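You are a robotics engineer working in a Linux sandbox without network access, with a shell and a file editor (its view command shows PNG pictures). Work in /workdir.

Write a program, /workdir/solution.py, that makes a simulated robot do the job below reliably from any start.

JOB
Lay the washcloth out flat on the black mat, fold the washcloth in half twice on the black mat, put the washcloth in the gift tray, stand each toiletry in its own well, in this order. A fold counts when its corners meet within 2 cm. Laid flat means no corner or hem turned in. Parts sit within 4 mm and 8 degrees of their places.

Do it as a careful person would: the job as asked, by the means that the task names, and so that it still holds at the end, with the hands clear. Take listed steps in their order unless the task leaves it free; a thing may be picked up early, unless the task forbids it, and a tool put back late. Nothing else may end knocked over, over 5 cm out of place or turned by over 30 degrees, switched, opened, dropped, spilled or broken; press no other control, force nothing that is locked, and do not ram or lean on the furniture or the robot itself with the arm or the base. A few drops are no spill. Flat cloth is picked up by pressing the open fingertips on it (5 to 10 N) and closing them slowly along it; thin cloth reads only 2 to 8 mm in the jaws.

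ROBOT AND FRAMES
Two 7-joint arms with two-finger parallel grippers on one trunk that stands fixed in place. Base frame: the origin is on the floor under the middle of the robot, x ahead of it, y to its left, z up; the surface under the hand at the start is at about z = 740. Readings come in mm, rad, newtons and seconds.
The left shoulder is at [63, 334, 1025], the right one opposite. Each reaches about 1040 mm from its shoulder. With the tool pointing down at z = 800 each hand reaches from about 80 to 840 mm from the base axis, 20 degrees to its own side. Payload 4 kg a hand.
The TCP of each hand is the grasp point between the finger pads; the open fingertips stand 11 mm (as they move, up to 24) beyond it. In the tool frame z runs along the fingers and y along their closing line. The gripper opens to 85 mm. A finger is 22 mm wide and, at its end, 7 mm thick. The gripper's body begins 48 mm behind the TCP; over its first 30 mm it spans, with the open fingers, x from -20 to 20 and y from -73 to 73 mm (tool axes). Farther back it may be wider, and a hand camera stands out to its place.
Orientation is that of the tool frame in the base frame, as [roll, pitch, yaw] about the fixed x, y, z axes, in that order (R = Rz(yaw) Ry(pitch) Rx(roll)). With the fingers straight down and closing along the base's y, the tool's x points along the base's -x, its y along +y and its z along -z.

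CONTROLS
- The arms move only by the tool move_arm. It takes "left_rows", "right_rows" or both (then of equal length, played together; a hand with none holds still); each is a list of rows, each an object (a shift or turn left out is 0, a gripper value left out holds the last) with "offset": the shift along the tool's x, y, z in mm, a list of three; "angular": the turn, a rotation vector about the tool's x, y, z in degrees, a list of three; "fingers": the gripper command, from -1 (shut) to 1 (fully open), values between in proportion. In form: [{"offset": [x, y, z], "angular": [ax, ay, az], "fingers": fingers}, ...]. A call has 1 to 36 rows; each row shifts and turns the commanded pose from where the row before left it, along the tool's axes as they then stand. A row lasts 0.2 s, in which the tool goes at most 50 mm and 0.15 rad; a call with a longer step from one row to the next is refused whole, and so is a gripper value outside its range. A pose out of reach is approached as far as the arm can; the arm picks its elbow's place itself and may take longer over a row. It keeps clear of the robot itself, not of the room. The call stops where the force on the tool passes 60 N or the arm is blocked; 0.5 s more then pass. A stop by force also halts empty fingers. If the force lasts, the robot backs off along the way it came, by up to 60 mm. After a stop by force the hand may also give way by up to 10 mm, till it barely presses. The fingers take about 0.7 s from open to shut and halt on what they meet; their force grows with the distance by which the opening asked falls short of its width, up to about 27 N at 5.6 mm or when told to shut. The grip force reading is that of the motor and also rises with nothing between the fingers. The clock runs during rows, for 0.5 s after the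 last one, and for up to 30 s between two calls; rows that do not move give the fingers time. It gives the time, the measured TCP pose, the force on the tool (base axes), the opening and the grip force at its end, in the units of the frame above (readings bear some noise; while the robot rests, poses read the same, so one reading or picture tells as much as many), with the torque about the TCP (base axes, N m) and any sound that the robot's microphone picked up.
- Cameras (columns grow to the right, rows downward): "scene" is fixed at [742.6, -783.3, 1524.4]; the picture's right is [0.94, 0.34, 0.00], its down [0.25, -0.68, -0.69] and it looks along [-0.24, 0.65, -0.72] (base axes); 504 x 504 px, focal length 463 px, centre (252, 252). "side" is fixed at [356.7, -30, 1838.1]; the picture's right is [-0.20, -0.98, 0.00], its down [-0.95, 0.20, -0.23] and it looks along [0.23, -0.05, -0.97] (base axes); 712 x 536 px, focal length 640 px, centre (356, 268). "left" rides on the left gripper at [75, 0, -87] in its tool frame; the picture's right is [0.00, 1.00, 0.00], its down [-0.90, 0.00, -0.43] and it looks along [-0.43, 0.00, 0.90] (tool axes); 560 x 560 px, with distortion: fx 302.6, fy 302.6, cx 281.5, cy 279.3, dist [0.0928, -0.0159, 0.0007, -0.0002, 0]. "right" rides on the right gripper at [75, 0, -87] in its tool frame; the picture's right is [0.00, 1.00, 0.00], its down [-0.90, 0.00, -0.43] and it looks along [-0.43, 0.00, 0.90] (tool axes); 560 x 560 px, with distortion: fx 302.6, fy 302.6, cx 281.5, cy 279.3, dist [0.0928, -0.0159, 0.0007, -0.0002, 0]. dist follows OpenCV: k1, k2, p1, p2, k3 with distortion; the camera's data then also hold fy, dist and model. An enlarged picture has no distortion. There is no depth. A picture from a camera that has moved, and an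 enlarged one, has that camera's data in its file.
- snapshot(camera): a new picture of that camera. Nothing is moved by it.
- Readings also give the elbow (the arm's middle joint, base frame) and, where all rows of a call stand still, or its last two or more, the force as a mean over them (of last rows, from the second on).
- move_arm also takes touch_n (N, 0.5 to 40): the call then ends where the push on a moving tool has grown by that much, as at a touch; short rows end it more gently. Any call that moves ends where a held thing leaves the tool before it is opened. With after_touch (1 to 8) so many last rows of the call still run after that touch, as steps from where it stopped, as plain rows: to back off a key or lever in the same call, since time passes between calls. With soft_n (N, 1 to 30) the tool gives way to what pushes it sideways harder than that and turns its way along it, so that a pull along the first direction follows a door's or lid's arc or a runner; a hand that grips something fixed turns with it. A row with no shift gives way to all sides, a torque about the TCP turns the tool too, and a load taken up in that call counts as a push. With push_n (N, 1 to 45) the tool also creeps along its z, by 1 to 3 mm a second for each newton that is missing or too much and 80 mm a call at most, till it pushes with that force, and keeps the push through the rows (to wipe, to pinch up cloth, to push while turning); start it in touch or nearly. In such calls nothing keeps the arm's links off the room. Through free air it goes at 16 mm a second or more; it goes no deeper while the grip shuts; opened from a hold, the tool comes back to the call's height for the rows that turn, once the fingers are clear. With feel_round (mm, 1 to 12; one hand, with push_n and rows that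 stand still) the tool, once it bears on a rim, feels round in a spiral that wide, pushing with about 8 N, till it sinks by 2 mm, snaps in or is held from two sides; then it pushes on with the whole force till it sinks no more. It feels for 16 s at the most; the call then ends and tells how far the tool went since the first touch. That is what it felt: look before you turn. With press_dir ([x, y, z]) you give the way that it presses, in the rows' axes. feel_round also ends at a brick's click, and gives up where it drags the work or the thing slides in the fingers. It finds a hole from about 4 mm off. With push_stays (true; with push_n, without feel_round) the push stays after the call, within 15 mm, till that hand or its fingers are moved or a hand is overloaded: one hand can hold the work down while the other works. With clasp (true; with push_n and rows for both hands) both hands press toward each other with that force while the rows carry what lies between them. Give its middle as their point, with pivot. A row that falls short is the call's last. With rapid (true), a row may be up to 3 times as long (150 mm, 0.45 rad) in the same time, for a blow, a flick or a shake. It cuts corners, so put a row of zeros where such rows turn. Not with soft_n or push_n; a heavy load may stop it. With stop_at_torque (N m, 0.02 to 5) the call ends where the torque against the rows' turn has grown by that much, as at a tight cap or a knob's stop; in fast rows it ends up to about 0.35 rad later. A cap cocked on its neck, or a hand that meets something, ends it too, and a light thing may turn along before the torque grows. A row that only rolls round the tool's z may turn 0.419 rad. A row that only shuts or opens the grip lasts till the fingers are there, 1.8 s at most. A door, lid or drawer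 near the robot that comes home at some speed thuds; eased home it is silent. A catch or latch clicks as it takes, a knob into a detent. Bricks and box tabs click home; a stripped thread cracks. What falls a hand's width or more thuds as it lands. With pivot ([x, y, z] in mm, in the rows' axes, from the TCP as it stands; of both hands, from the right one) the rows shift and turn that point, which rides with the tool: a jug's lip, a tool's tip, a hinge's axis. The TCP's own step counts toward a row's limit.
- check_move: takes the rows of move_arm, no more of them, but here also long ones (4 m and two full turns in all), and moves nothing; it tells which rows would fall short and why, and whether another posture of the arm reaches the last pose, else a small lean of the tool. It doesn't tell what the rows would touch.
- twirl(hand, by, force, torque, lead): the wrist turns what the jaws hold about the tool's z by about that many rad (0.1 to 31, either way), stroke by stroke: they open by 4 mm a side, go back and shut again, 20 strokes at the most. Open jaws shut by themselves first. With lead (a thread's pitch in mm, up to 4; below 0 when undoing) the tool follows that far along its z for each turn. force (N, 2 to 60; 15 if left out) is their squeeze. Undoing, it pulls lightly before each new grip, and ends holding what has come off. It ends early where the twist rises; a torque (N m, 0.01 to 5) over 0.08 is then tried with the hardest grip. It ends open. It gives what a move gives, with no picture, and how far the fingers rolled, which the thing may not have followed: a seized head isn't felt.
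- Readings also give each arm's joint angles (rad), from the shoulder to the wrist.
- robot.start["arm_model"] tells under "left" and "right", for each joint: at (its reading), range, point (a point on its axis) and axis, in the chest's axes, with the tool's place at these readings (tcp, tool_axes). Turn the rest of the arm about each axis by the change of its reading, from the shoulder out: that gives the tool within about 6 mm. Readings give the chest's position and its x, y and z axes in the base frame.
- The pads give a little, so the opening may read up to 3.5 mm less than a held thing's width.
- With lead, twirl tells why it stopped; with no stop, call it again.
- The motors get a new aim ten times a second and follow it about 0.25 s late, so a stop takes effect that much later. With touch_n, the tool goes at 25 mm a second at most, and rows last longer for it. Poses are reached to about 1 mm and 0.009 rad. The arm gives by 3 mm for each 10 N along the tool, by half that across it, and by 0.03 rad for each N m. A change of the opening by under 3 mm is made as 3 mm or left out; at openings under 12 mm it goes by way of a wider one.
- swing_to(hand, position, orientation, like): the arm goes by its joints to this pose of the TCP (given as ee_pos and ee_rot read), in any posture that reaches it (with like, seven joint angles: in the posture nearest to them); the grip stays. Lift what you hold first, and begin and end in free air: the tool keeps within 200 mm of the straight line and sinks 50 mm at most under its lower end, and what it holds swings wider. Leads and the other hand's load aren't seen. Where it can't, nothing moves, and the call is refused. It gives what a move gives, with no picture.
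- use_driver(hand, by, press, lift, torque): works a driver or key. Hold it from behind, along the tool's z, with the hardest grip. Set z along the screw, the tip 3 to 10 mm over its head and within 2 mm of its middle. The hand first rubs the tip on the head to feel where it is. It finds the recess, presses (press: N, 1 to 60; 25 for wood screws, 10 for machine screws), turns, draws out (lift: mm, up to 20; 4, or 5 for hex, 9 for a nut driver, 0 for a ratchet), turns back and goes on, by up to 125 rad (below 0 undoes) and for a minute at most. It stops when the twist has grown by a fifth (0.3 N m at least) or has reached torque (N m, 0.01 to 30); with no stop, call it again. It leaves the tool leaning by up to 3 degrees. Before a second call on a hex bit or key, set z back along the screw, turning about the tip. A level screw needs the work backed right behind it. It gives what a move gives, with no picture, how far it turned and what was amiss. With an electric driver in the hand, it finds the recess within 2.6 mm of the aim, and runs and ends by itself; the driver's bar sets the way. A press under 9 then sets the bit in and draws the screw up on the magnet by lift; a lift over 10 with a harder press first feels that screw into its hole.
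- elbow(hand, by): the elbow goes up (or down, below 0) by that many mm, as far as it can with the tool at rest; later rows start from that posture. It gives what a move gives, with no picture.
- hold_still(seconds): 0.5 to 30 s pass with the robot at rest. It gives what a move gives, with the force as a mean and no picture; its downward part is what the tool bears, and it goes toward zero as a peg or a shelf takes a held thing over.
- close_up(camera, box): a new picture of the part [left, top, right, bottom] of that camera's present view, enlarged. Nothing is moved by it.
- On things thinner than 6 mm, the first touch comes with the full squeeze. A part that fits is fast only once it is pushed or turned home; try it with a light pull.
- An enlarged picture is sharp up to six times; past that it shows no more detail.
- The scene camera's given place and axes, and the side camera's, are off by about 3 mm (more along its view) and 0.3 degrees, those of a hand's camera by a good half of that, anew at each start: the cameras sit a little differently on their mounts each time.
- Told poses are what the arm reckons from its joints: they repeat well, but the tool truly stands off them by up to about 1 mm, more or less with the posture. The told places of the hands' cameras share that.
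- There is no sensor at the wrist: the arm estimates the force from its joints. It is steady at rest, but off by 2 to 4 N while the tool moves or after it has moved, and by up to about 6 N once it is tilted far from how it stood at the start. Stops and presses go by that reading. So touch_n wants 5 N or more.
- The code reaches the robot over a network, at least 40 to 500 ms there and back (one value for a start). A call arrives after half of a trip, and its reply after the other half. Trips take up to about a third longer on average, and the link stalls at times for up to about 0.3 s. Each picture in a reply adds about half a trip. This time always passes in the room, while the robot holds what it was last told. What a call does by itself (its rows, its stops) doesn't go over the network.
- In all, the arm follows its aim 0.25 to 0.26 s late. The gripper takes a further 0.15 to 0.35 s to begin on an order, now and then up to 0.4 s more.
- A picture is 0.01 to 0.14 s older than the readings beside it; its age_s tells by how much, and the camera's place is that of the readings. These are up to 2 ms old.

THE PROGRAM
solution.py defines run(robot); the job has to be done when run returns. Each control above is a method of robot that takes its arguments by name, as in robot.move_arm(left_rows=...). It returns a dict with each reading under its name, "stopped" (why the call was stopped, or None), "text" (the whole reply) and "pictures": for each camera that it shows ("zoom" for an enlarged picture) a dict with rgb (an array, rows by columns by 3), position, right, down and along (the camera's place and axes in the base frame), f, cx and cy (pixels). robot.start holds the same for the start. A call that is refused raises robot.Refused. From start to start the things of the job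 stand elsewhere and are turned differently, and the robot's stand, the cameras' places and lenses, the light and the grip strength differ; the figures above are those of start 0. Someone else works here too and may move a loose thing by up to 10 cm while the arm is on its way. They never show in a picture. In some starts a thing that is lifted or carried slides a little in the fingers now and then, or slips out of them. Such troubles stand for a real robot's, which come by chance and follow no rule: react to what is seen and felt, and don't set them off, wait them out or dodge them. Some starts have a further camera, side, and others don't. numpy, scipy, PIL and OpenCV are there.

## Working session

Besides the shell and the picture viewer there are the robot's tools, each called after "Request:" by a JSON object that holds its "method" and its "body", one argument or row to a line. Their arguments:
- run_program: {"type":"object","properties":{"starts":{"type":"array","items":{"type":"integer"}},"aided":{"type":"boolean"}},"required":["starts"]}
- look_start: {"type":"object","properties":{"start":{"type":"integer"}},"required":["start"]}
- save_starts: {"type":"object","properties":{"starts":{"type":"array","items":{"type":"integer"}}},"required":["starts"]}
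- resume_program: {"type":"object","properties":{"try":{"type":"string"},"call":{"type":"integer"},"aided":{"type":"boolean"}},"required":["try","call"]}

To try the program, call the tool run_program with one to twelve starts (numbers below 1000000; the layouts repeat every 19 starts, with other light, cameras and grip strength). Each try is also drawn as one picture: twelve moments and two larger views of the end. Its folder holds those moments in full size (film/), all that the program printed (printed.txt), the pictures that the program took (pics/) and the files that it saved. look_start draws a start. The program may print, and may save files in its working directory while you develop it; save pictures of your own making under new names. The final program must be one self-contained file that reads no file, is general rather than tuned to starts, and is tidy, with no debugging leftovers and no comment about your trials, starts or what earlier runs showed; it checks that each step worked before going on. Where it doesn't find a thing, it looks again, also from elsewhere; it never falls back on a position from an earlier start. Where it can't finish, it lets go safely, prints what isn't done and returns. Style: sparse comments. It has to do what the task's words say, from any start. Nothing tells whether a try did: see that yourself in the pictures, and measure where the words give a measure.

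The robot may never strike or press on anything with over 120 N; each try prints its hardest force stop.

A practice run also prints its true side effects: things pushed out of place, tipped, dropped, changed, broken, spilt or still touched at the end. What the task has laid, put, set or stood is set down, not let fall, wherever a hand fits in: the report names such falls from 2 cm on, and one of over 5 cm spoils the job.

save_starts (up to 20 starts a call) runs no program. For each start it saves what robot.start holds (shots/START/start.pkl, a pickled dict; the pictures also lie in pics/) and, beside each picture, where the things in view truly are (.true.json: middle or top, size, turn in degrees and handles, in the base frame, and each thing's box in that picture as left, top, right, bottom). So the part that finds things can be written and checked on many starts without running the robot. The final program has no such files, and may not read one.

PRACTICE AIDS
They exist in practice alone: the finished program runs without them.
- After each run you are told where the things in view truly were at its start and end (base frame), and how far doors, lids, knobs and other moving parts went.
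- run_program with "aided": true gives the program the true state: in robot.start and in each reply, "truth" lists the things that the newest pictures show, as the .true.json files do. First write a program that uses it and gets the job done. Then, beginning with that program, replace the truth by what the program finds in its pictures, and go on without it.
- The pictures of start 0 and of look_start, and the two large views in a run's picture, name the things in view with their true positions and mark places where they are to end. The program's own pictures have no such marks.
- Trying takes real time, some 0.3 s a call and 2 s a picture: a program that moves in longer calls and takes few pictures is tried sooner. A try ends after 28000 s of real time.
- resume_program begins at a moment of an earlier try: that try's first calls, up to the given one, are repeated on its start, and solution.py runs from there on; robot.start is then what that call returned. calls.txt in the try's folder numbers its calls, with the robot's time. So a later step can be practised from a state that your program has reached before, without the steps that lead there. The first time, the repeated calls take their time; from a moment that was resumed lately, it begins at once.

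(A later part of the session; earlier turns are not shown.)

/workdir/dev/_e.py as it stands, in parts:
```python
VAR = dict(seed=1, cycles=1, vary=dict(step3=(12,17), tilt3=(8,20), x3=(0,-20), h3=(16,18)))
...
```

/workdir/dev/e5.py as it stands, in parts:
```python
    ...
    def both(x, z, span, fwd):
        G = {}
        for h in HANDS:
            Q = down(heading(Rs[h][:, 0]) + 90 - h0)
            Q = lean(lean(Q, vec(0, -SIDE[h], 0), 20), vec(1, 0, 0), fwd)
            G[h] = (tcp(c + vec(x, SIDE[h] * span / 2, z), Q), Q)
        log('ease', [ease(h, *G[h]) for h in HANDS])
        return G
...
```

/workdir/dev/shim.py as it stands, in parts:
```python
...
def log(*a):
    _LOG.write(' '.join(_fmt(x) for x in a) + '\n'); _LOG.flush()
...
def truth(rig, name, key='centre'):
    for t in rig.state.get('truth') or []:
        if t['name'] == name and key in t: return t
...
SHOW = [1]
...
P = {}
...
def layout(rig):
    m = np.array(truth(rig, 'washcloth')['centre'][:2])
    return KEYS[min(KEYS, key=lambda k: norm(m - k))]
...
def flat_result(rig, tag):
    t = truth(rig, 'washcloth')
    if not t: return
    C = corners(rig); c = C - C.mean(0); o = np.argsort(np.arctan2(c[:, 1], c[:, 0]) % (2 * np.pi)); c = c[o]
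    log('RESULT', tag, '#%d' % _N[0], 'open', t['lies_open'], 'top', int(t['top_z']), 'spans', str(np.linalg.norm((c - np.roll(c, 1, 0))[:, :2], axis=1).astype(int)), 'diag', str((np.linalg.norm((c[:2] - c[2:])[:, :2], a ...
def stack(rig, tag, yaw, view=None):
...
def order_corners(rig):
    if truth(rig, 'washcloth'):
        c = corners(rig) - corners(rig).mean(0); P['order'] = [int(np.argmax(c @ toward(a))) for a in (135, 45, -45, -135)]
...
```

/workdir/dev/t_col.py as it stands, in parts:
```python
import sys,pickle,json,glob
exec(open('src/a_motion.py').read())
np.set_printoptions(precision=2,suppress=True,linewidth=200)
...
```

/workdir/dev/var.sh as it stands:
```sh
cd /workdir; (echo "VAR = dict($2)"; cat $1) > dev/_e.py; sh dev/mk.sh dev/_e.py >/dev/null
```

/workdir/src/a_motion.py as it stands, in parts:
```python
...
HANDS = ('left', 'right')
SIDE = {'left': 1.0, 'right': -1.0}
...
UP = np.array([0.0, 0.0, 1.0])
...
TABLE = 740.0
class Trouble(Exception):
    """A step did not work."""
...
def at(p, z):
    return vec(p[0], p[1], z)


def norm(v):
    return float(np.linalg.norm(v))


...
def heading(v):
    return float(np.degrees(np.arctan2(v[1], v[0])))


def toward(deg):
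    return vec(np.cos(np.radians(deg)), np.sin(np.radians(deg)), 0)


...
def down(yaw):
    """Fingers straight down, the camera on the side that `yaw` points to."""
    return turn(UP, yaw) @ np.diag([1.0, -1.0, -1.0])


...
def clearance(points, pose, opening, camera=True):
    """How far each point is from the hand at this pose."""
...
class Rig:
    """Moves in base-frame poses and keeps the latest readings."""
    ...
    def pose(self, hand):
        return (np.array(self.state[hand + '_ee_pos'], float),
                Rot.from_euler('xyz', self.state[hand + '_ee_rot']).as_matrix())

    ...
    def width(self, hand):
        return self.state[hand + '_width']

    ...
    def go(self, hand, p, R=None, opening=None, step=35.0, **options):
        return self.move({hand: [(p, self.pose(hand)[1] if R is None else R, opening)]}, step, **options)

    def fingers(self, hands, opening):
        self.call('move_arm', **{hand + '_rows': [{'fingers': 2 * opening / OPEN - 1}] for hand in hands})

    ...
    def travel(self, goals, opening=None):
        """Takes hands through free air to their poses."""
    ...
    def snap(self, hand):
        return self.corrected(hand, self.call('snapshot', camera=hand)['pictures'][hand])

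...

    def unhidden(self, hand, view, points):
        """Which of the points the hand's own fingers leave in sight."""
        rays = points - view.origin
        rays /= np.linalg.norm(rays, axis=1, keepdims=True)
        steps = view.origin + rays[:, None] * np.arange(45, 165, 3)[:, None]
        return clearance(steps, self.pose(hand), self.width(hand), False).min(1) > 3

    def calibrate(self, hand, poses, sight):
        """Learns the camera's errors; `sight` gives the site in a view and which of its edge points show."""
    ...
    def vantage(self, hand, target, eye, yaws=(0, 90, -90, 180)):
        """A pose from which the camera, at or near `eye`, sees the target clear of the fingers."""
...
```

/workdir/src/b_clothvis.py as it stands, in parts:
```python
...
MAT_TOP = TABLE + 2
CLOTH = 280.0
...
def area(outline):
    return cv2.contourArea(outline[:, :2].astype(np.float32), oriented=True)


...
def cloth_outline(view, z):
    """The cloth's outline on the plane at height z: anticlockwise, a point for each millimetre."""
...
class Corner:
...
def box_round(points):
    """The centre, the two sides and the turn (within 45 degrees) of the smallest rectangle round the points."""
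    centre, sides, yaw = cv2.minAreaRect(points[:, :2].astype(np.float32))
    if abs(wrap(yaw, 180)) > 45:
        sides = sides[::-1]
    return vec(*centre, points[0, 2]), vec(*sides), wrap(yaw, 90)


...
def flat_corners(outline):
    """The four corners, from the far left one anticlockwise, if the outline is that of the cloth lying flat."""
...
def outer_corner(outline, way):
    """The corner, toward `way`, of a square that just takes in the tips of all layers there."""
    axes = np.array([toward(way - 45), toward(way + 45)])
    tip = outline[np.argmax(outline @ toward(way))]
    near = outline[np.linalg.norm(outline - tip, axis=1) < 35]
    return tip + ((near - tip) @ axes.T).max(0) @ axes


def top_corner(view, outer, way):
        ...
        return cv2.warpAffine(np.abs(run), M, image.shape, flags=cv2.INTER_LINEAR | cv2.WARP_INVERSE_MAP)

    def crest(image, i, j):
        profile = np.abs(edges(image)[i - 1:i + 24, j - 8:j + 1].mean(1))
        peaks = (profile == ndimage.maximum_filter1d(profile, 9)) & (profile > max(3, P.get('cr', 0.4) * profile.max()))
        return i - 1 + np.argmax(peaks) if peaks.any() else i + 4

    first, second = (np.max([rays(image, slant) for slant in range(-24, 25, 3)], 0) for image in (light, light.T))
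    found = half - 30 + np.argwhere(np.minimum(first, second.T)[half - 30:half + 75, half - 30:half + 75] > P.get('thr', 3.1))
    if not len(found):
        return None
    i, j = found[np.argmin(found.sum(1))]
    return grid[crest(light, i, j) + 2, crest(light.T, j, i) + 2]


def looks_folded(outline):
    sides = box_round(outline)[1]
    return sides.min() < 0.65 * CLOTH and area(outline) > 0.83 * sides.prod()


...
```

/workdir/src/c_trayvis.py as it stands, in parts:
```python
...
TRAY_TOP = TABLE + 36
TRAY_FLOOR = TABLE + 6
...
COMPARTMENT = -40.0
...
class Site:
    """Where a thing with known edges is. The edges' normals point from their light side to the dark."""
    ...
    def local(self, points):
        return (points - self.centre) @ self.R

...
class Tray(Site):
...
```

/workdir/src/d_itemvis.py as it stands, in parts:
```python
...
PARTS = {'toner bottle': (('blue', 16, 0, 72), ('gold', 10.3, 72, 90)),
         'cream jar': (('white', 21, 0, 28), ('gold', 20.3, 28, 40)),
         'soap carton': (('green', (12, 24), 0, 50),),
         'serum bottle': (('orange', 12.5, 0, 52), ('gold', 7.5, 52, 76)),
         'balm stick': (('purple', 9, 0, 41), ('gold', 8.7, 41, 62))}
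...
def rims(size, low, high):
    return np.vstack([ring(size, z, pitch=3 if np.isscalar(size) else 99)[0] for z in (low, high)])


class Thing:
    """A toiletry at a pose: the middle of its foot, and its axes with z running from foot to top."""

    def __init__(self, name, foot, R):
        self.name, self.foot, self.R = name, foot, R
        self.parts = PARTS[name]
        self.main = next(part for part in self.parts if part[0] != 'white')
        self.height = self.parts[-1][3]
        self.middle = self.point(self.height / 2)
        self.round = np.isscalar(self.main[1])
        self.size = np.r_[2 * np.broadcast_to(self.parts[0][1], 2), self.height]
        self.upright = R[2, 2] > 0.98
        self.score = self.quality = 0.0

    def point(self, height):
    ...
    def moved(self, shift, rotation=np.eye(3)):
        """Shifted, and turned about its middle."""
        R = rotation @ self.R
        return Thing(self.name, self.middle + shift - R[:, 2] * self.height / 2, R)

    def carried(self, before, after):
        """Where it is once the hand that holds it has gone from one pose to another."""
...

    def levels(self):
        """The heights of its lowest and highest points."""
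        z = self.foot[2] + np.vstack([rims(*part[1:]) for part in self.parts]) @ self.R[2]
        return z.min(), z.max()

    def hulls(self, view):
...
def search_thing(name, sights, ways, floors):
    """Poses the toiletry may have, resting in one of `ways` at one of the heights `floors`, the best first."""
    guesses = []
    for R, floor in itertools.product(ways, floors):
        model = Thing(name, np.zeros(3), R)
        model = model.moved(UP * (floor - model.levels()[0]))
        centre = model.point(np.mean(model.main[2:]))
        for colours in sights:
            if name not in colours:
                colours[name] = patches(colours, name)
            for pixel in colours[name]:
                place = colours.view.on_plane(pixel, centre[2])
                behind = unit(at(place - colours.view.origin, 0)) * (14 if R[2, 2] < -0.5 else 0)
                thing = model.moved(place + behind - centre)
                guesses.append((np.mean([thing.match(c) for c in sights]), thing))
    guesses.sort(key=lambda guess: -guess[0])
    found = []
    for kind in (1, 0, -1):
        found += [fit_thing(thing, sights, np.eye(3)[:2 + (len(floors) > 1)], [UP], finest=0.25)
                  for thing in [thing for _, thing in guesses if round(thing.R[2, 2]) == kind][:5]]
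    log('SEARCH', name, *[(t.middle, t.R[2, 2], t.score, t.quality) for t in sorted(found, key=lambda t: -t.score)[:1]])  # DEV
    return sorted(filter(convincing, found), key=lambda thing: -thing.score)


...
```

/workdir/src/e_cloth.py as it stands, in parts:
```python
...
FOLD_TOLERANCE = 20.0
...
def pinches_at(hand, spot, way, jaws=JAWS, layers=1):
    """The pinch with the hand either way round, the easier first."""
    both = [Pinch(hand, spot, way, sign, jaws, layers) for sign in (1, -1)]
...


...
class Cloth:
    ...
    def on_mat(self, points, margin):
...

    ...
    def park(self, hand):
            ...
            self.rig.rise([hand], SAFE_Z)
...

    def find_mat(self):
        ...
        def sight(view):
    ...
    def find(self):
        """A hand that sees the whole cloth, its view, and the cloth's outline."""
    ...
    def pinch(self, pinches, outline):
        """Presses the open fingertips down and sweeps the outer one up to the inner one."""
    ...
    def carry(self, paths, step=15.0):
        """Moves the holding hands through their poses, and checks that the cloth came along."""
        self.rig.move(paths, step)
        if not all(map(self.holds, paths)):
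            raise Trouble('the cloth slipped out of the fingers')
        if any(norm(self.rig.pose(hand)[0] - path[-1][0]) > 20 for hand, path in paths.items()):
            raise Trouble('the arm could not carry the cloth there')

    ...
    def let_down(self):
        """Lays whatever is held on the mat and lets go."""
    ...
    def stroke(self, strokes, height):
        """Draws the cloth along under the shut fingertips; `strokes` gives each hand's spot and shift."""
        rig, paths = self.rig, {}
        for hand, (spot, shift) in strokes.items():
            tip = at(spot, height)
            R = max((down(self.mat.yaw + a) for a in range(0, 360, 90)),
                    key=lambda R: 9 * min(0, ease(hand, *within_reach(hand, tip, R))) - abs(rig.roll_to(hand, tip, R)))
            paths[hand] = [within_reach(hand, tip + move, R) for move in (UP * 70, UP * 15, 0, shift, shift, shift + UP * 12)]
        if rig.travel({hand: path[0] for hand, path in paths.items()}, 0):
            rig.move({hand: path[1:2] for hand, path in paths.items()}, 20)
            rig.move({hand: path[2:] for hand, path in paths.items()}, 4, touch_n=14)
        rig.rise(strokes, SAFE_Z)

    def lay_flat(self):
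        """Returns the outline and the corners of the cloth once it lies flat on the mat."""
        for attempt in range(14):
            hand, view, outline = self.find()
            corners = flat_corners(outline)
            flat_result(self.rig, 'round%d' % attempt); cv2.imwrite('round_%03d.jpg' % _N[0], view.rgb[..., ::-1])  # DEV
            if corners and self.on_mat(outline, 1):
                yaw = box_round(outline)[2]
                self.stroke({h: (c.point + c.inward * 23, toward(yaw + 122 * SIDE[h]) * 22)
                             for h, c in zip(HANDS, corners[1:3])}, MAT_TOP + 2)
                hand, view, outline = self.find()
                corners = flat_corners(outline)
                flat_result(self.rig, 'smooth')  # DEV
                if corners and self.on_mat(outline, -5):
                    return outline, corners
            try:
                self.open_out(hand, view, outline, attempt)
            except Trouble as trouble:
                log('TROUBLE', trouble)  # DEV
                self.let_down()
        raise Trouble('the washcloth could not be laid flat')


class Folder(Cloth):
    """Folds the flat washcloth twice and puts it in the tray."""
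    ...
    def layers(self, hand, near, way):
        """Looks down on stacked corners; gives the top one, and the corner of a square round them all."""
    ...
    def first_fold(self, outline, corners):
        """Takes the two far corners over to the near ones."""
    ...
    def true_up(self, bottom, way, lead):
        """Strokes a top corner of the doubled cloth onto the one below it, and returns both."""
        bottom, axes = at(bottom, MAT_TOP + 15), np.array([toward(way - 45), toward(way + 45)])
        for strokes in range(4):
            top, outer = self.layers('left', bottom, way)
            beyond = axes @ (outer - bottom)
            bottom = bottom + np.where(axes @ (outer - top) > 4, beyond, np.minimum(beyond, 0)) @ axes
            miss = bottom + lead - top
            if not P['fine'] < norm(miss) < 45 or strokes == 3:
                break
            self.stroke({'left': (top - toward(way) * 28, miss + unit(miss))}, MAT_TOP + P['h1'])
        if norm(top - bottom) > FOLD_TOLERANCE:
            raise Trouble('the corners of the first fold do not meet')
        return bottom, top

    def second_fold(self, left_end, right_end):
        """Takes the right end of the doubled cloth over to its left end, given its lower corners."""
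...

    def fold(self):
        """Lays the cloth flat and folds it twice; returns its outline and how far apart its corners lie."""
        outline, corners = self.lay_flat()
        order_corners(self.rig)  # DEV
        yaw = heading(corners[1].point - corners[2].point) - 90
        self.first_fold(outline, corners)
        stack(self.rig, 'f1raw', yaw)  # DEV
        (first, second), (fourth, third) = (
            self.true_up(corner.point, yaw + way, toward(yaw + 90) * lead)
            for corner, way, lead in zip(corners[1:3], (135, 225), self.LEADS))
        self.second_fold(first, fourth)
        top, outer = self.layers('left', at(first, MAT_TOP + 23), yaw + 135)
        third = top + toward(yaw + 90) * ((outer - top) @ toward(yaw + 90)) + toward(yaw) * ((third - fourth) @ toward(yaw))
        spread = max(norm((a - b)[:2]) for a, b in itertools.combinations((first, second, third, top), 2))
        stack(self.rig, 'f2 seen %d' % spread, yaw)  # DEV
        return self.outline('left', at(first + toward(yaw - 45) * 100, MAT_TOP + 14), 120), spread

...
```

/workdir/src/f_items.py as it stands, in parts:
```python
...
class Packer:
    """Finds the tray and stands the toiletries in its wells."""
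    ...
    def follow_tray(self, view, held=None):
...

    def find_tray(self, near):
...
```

View /workdir/dev/v.png

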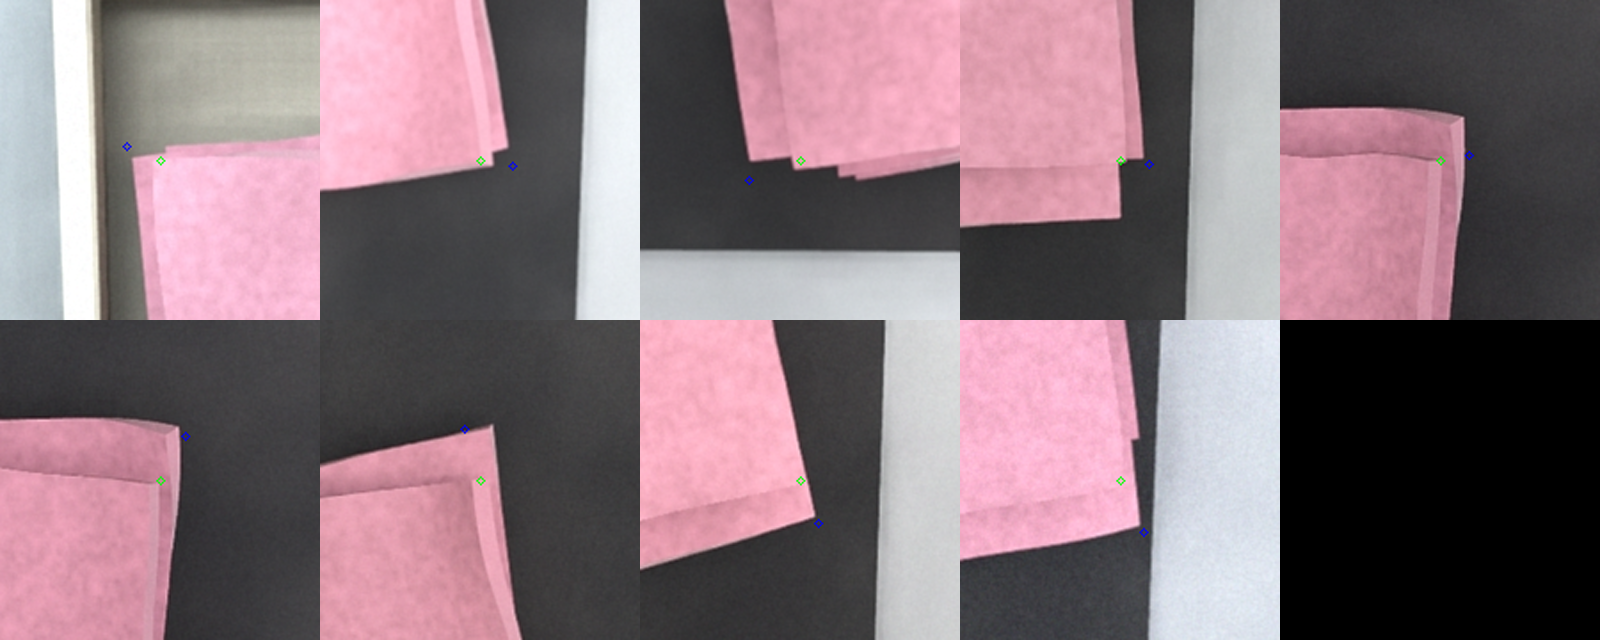

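```bash
cd /workdir && python3 - <<'EOF'
import re
def sub(f, a, b, n=1):
    s = open(f).read(); assert s.count(a) >= 1, (f, a); open(f, 'w').write(s.replace(a, b))
B='src/b_clothvis.py'; E='src/e_cloth.py'; A='src/a_motion.py'; D='src/d_itemvis.py'
sub(B, "(profile > max(3, P.get('cr', 0.4) * profile.max()))", "(profile > 3)")
sub(B, "> P.get('thr', 3.1))", "> 3.1)")
sub(B, "grid[crest(light, i, j) + 2, crest(light.T, j, i) + 2]", "grid[crest(light, i, j), crest(light.T, j, i)]")
sub(A, '''    def unhidden(self, hand, view, points):
        """Which of the points the hand's own fingers leave in sight."""
        rays = points - view.origin
        rays /= np.linalg.norm(rays, axis=1, keepdims=True)
        steps = view.origin + rays[:, None] * np.arange(45, 165, 3)[:, None]
        return clearance(steps, self.pose(hand), self.width(hand), False).min(1) > 3
''', '''    def unhidden(self, hand, view, points):
        """Which of the points this hand leaves in sight."""
        rays = points - view.origin
        rays /= np.linalg.norm(rays, axis=1, keepdims=True)
        depths = norm(self.pose(hand)[0] - view.origin) * np.linspace(0.4, 1.4, 40)
        steps = view.origin + rays[:, None] * depths[:, None]
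        return clearance(steps, self.pose(hand), self.width(hand), False).min(1) > 3
''')
sub(E, "path[-1][0]) > 20 for hand", "path[-1][0]) > 45 for hand")
sub(E, '''            R = max((down(self.mat.yaw + a) for a in range(0, 360, 90)),
''', '''            R = max((down(self.mat.yaw + a * SIDE[hand]) for a in (0, 90, 180, 270)[:5 - len(strokes)]),
''')
sub(E, '''    def lay_flat(self):
        """Returns the outline and the corners of the cloth once it lies flat on the mat."""
        for attempt in range(14):
            hand, view, outline = self.find()
            corners = flat_corners(outline)
            flat_result(self.rig, 'round%d' % attempt); cv2.imwrite('round_%03d.jpg' % _N[0], view.rgb[..., ::-1])  # DEV
            if corners and self.on_mat(outline, 1):
                yaw = box_round(outline)[2]
                self.stroke({h: (c.point + c.inward * 23, toward(yaw + 122 * SIDE[h]) * 22)
                             for h, c in zip(HANDS, corners[1:3])}, MAT_TOP + 2)
                hand, view, outline = self.find()
''', '''    def brush(self, outline):
        """Brushes the near hem open, just above the cloth, from the inside out."""
        frame = Site(0, 0, box_round(outline)[2])
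        x, y, _ = frame.local(outline).T
        hem = x.max() - CLOTH
        strokes = {}
        for hand, side in SIDE.items():
            edge = side * (side * y[x < hem + 120]).max()
            strokes[hand] = frame.spot(hem + 105, edge - side * 32, 0), frame.spot(-110, side * 18, 0)
        self.stroke(strokes, MAT_TOP + P['h0'])

    def lay_flat(self):
        """Returns the outline and the corners of the cloth once it lies flat on the mat."""
        for attempt in range(14):
            hand, view, outline = self.find()
            flat_result(self.rig, 'round%d' % attempt); cv2.imwrite('round_%03d.jpg' % _N[0], view.rgb[..., ::-1])  # DEV
            if not flat_corners(outline) and area(outline) > 0.78 * CLOTH ** 2 and self.on_mat(outline, 1):
                self.brush(outline)
                hand, view, outline = self.find()
                flat_result(self.rig, 'brushed'); cv2.imwrite('round_%03d.jpg' % _N[0], view.rgb[..., ::-1])  # DEV
            corners = flat_corners(outline)
            if corners and self.on_mat(outline, 1):
                yaw = box_round(outline)[2]
                self.stroke({h: (c.point + c.inward * 23, toward(yaw + 122 * SIDE[h]) * 22)
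                             for h, c in zip(HANDS, corners[1:3])}, MAT_TOP + 2)
                hand, view, outline = self.find()
''')
s = open(E).read()
i = s.index("    def fold(self):")
s = s[:i] + '''    def measure(self, hand, outline):
        """The top corner of the twice folded cloth, how it ought to be shifted, and how far apart the corners lie."""
        yaw = box_round(outline)[2]
        left, back = toward(yaw + 90), toward(yaw + 180)
        top, outer = self.layers(hand, outer_corner(outline, yaw + 135) + UP * 9, yaw + 135)
        # The bottom corner is hidden, but it lies an edge's length from the top one, by way of the crease.
        ahead = 2 * (top - outer_corner(outline, yaw + 225)) @ left - P['edge']
        log('RESULT ahead %.1f out %s' % (ahead, np.round((outer - top) @ np.c_[-back, left], 1)))  # DEV
        spread = max(norm(a - b) for a, b in itertools.combinations((top, outer, top - left * ahead), 2))
        stack(self.rig, 'f2 %s seen %d' % (hand, spread), yaw)  # DEV
        return top - toward(yaw + 135) * 32, 0.7 * back * ((outer - top) @ back) - left * ahead, spread

    def fold(self):
        """Lays the cloth flat and folds it twice; returns its outline."""
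        outline, corners = self.lay_flat()
        order_corners(self.rig)  # DEV
        yaw = heading(corners[1].point - corners[2].point) - 90
        self.first_fold(outline, corners)
        stack(self.rig, 'f1raw', yaw)  # DEV
        ends = [self.true_up(corner.point, yaw + way, toward(yaw + 90) * lead)
                for corner, way, lead in zip(corners[1:3], (135, 225), self.LEADS)]
        self.second_fold(*ends)
        return self.outline('left', at(ends[0] + toward(yaw - 45) * 100, MAT_TOP + 14), 120)

    def put_in(self, outline, packer):
        """Takes the folded cloth by its last crease and trails it over the rim into the tray."""
        rig = self.rig
        centre, sides, yaw = box_round(outline)
        back = sides[1] / 2 - P['bite3']
        self.park('left')
        packer.find_tray(packer.tray)
        g = pinches_at('right', centre - toward(yaw + 90) * back + toward(yaw) * P['x3'], yaw + 90, P['bite3'] + 12, 4)[0]
        self.pinch([g], outline)
        stack(self.rig, 'pinched', yaw)  # DEV

        def over(y, z):
            tray = packer.tray
            return g.pose(tray.spot(COMPARTMENT + 0.6 * P['x3'], y - back, TRAY_FLOOR + z), tray.yaw + 90, P['tilt3'] + 5 * (y > 20), tray.yaw + 90)

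        self.carry({'right': [g.pose(g.spot + toward(g.way) * y + UP * z, g.way, P['tilt3'], g.way) for y, z in ((-5, 35), (-30, 55))]
                    + [over(190, 70), over(100, 66)]}, 12)
        rig.travel({'left': rig.vantage('left', packer.tray.spot(40, 0, TRAY_TOP), packer.tray.spot(110, 300, TABLE + 400), [90])})
        ok = packer.follow_tray(rig.snap('left'))
        log('RESULT tracked', ok, packer.tray.centre)  # DEV
        self.carry({'right': [over(40, 58), over(5, 42), over(0, 26)]}, 10)
        rig.fingers(['right'], 36)
        rig.go('right', rig.pose('right')[0] + UP * 50 - packer.tray.R[:, 1] * 12, step=8)

    def outline_in_tray(self, packer):
        view = self.view('right', packer.tray.spot(COMPARTMENT / 2, 0, TRAY_TOP), 160)
        packer.follow_tray(view)
        outline = cloth_outline(view, TRAY_FLOOR + 14)
        if outline is None or not looks_folded(outline) or np.any(
                np.abs(packer.tray.local(outline)[:, :2] - (COMPARTMENT, 0)) > (90, 99)):
            raise Trouble('the washcloth does not lie folded in the tray')
        return outline

    def settle(self, packer):
        """Tidies the corners of the cloth in the tray, and returns how far apart they lie."""
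        for strokes in range(4):
            spot, shift, spread = self.measure('right', self.outline_in_tray(packer))
            if spread < P['settle'] and norm(shift) < 9 or norm(shift) < 3 or strokes == 3:
                return spread
            log('RESULT stroke', shift)  # DEV
            self.stroke({'right': (spot, shift)}, TRAY_FLOOR + P['h3'])

    def pack(self, packer):
        """Does the whole of the cloth's part, and starts afresh where the folds come out badly."""
        for tries_left in reversed(range(5)):
            try:
                outline = self.fold()
                if self.measure('left', outline)[2] > FOLD_TOLERANCE and tries_left:
                    continue
                self.put_in(outline, packer)
                if self.settle(packer) > FOLD_TOLERANCE:
                    raise Trouble('the corners of the folded washcloth do not meet')
                return
            except Trouble as trouble:
                log('TROUBLE', trouble)  # DEV
                self.let_down()
                if not tries_left:
                    raise
'''
s = s.replace('''Strokes a top corner of the doubled cloth onto the one below it, and returns both."""''', '''Strokes a top corner of the doubled cloth onto the one below it, and returns the lower one."""''').replace("        return bottom, top\n", "        return bottom\n")
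open(E, 'w').write(s)

sub(D, '''    """A toiletry at a pose: the middle of its foot, and its axes with z running from foot to top."""

    def __init__(self, name, foot, R):
        self.name, self.foot, self.R = name, foot, R
        self.parts = PARTS[name]
''', '''    """A toiletry: the middle of its foot, its axes with z from foot to top, and how much of it a well hides."""

    def __init__(self, name, foot, R, hidden=0.0):
        self.name, self.foot, self.R, self.hidden = name, foot, R, hidden
        self.parts = [(colour, size, max(low, hidden), high) for colour, size, low, high in PARTS[name]]
''')
sub(D, '''self.height / 2, R)

    def carried''', '''self.height / 2, R, self.hidden)

    def resting(self, floor):
        return self.moved(UP * (floor - self.lowest()))

    def carried''')
sub(D, '''    def levels(self):
        """The heights of its lowest and highest points."""
        z = self.foot[2] + np.vstack([rims(*part[1:]) for part in self.parts]) @ self.R[2]
        return z.min(), z.max()
''', '''    def lowest(self):
        return self.foot[2] + min(np.vstack([rims(*part[1:]) for part in self.parts]) @ self.R[2])
''')
sub(D, '''        model = Thing(name, np.zeros(3), R)
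        model = model.moved(UP * (floor - model.levels()[0]))
''', '''        model = Thing(name, np.zeros(3), R).resting(floor)
''')
EOF
grep -n "levels()" -r src dev/*.py; cat dev/t_surv2.py dev/ev.py dev/lib.py
cat > dev/e15.py <<'EOF'
P.update(h0=7, inset=53, fine=4, h1=9, jaws2=60, x2=-10, over2=12, dx2=0, bite3=44, x3=0, step3=17, tilt3=20, settle=15, h3=17, edge=277)
def run(robot):
    rig = Rig(robot); cl = Folder(rig); pk = Packer(rig); L = layout(rig); rng = np.random.default_rng(L + VAR['seed']); SHOW[0] = VAR.get('show', 0)
    cl.find_mat(); cl.park('left'); pk.find_tray(Tray(*cl.spot(-25, -320)[:2], cl.mat.yaw)); pk.calibrate()
    for cycle in range(VAR['cycles']):
        pick = {k: v[rng.integers(len(v))] for k, v in VAR['vary'].items()}; P.update(pick); log('PARAM', str(pick))
        try:
            outline = cl.fold(); cl.measure('left', outline); cl.put_in(outline, pk); cl.settle(pk)
            log('RESULT centre', pk.tray.local(np.array(truth(rig, 'washcloth')['centre'])))
        except Trouble as t:
            log('TROUBLE', t); cl.let_down()
            if 'laid flat' in str(t) or 'not found' in str(t): break
        if _N[0] > VAR.get('calls', 300): break
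EOF
sh dev/var.sh dev/e15.py "seed=2, cycles=2, vary=dict(step3=(12,17), tilt3=(8,20), x3=(0,-10), h3=(15,18), h0=(6,8), settle=(12,))"
```

```text
from t_item import *
from ev import views
def V(m):
    v=View(pic(m['file'])); v.origin=m['origin']; v.axes=m['axes']; return v
if __name__=='__main__':
  for s in range(20,30):
    d=f'/workdir/runs/016_start{s}'; M=[m for m in views(d) if m['cast'] is not None]
    S=[m for m in M if m['origin'][2]>1150]; S=S[-3:-1] if s==21 else S[-8:-6] if s==22 else S[:2]
    C=[Colours(V(m),m['cast']) for m in S]; T={t['name']:t for m in S for t in m['truth']}; o=''; t0=time.time()
    for n in PARTS:
        if n not in T or T[n]['foot_top_z'][0]>750: continue
        g['convincing']=lambda t:True
        f=search_thing(n,C,attitudes(n,True),[740,770]); ok=[x for x in f if norm(x.middle-T[n]['centre'])<12]; bad=[x for x in f if norm(x.middle-T[n]['centre'])>45]
        o+=' | %s %s/%s'%(n[:3],'%d %.2f q%.2f'%(f.index(ok[0]),ok[0].score,ok[0].quality)+'z%d'%ok[0].R[2,2] if ok else '----','%.2f'%max(b.quality for b in bad) if bad else '----')
    print(s,o,round(time.time()-t0))
    o=''
    for m in M:
        for t in m['truth']:
            if 'zoom' in m['file'] and t['name'] in PARTS and t['foot_top_z'][0]<742 and t['tilt']==0 and norm((m['pose'][0]-t['centre'])[:2])<25:
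                th=fit_thing(Thing(t['name'],at(t['centre'],740),turn(UP,t['yaw'])),[Colours(V(m),m['cast'])],np.eye(3)[:2],[UP],2); o+=' %s%d'%(t['name'][:2],th.quality*100)+(str((th.foot-t['centre'])[:2].round(1).tolist()) if 'jar' in t['name'] else '')
    print('   ',o)
import sys,pickle,glob,numpy as np
np.set_printoptions(precision=1,suppress=True,linewidth=200)
def load(d):
    o=[]
    with open(d+'/d.pkl','rb') as f:
        while 1:
            try: o.append(pickle.load(f))
            except Exception: return o
if __name__=='__main__':
    A=[]
    for d in sorted(glob.glob('/workdir/runs/%s_start*'%sys.argv[1])):
        M=[m for m in load(d) if m['kind']=='miss' and m['hand']=='right']
        for a,b in zip(M,M[1:]):
            ea,eb=(m['pose'][0]-m['goal'][0] for m in (a,b))
            if not a['stopped'] and not b['stopped'] and max(abs(ea).max(),abs(eb).max())<4: A.append((ea,eb))
    A=np.array(A); print(len(A),str(A.std(0).round(2).tolist()),[round(np.corrcoef(A[:,0,k],A[:,1,k])[0,1],2) for k in range(3)])
def views(d):
    from lib import pic
    fs=[f for f in sorted(glob.glob(d+'/pics/*.png'),key=lambda f:int(f.split('/')[-1].split('_')[0])) if '/000_' not in f]
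    import json
    V=[m for m in load(d) if m['kind']=='view']; out=[]; k=0
    for m in V:
        while k<len(fs) and np.linalg.norm(np.array(json.load(open(fs[k][:-4]+'.json'))['position'])-m['origin'])>12: k+=1
        if k<len(fs): m['file']=fs[k]; k+=1; out.append(m)
    return out
import json,glob,sys,os
import numpy as np,cv2
def load_src(*names):
    g={'P':{},'log':lambda *a:None,'note':lambda *a:None}
    for f in sorted(glob.glob('/workdir/src/*.py')):
        if not names or os.path.basename(f)[0] in names: exec(compile(open(f).read(),f,'exec'),g)
    return g
def pic(f):
    d=json.load(open(f[:-4]+'.json')); d['rgb']=cv2.imread(f)[...,::-1].copy(); return d
def montage(ims,cols,sz,out='/workdir/dev/v.png'):
    o=[]
    for im in ims:
        k=sz/max(im.shape[:2]); im=cv2.resize(im,None,fx=k,fy=k,interpolation=cv2.INTER_AREA if k<1 else cv2.INTER_CUBIC)
        if im.ndim==2: im=np.dstack([im]*3)
        c=np.zeros((sz,sz,3),np.uint8); c[:im.shape[0],:im.shape[1]]=im[:sz,:sz]; o.append(c)
    while len(o)%cols: o.append(np.zeros((sz,sz,3),np.uint8))
    cv2.imwrite(out,np.vstack([np.hstack(o[i:i+cols]) for i in range(0,len(o),cols)])[...,::-1])
def label(im,t,p=(4,18),s=0.6,c=(255,255,0)):
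    p=tuple(int(v) for v in p); cv2.putText(im,t,p,0,s,(0,0,0),3); cv2.putText(im,t,p,0,s,c,1)
def ip(p): return tuple(int(round(v)) for v in p)
def surveys():
    out=[]
    for d in sorted(glob.glob('/workdir/runs/00[89]_start*')+glob.glob('/workdir/runs/010_start*')):
        try: l=open(d+'/log.txt').read().strip().split('\n')[-1]
        except Exception: continue
        if l.startswith('TRUTH'):
            T={t['name']:t for t in eval(l[6:]) if 'centre' in t}
            out.append((int(d.split('start')[-1]),sorted(glob.glob(d+'/pics/*_right.png'))[-3:],T))
    return sorted(out,key=lambda o:o[0])
```

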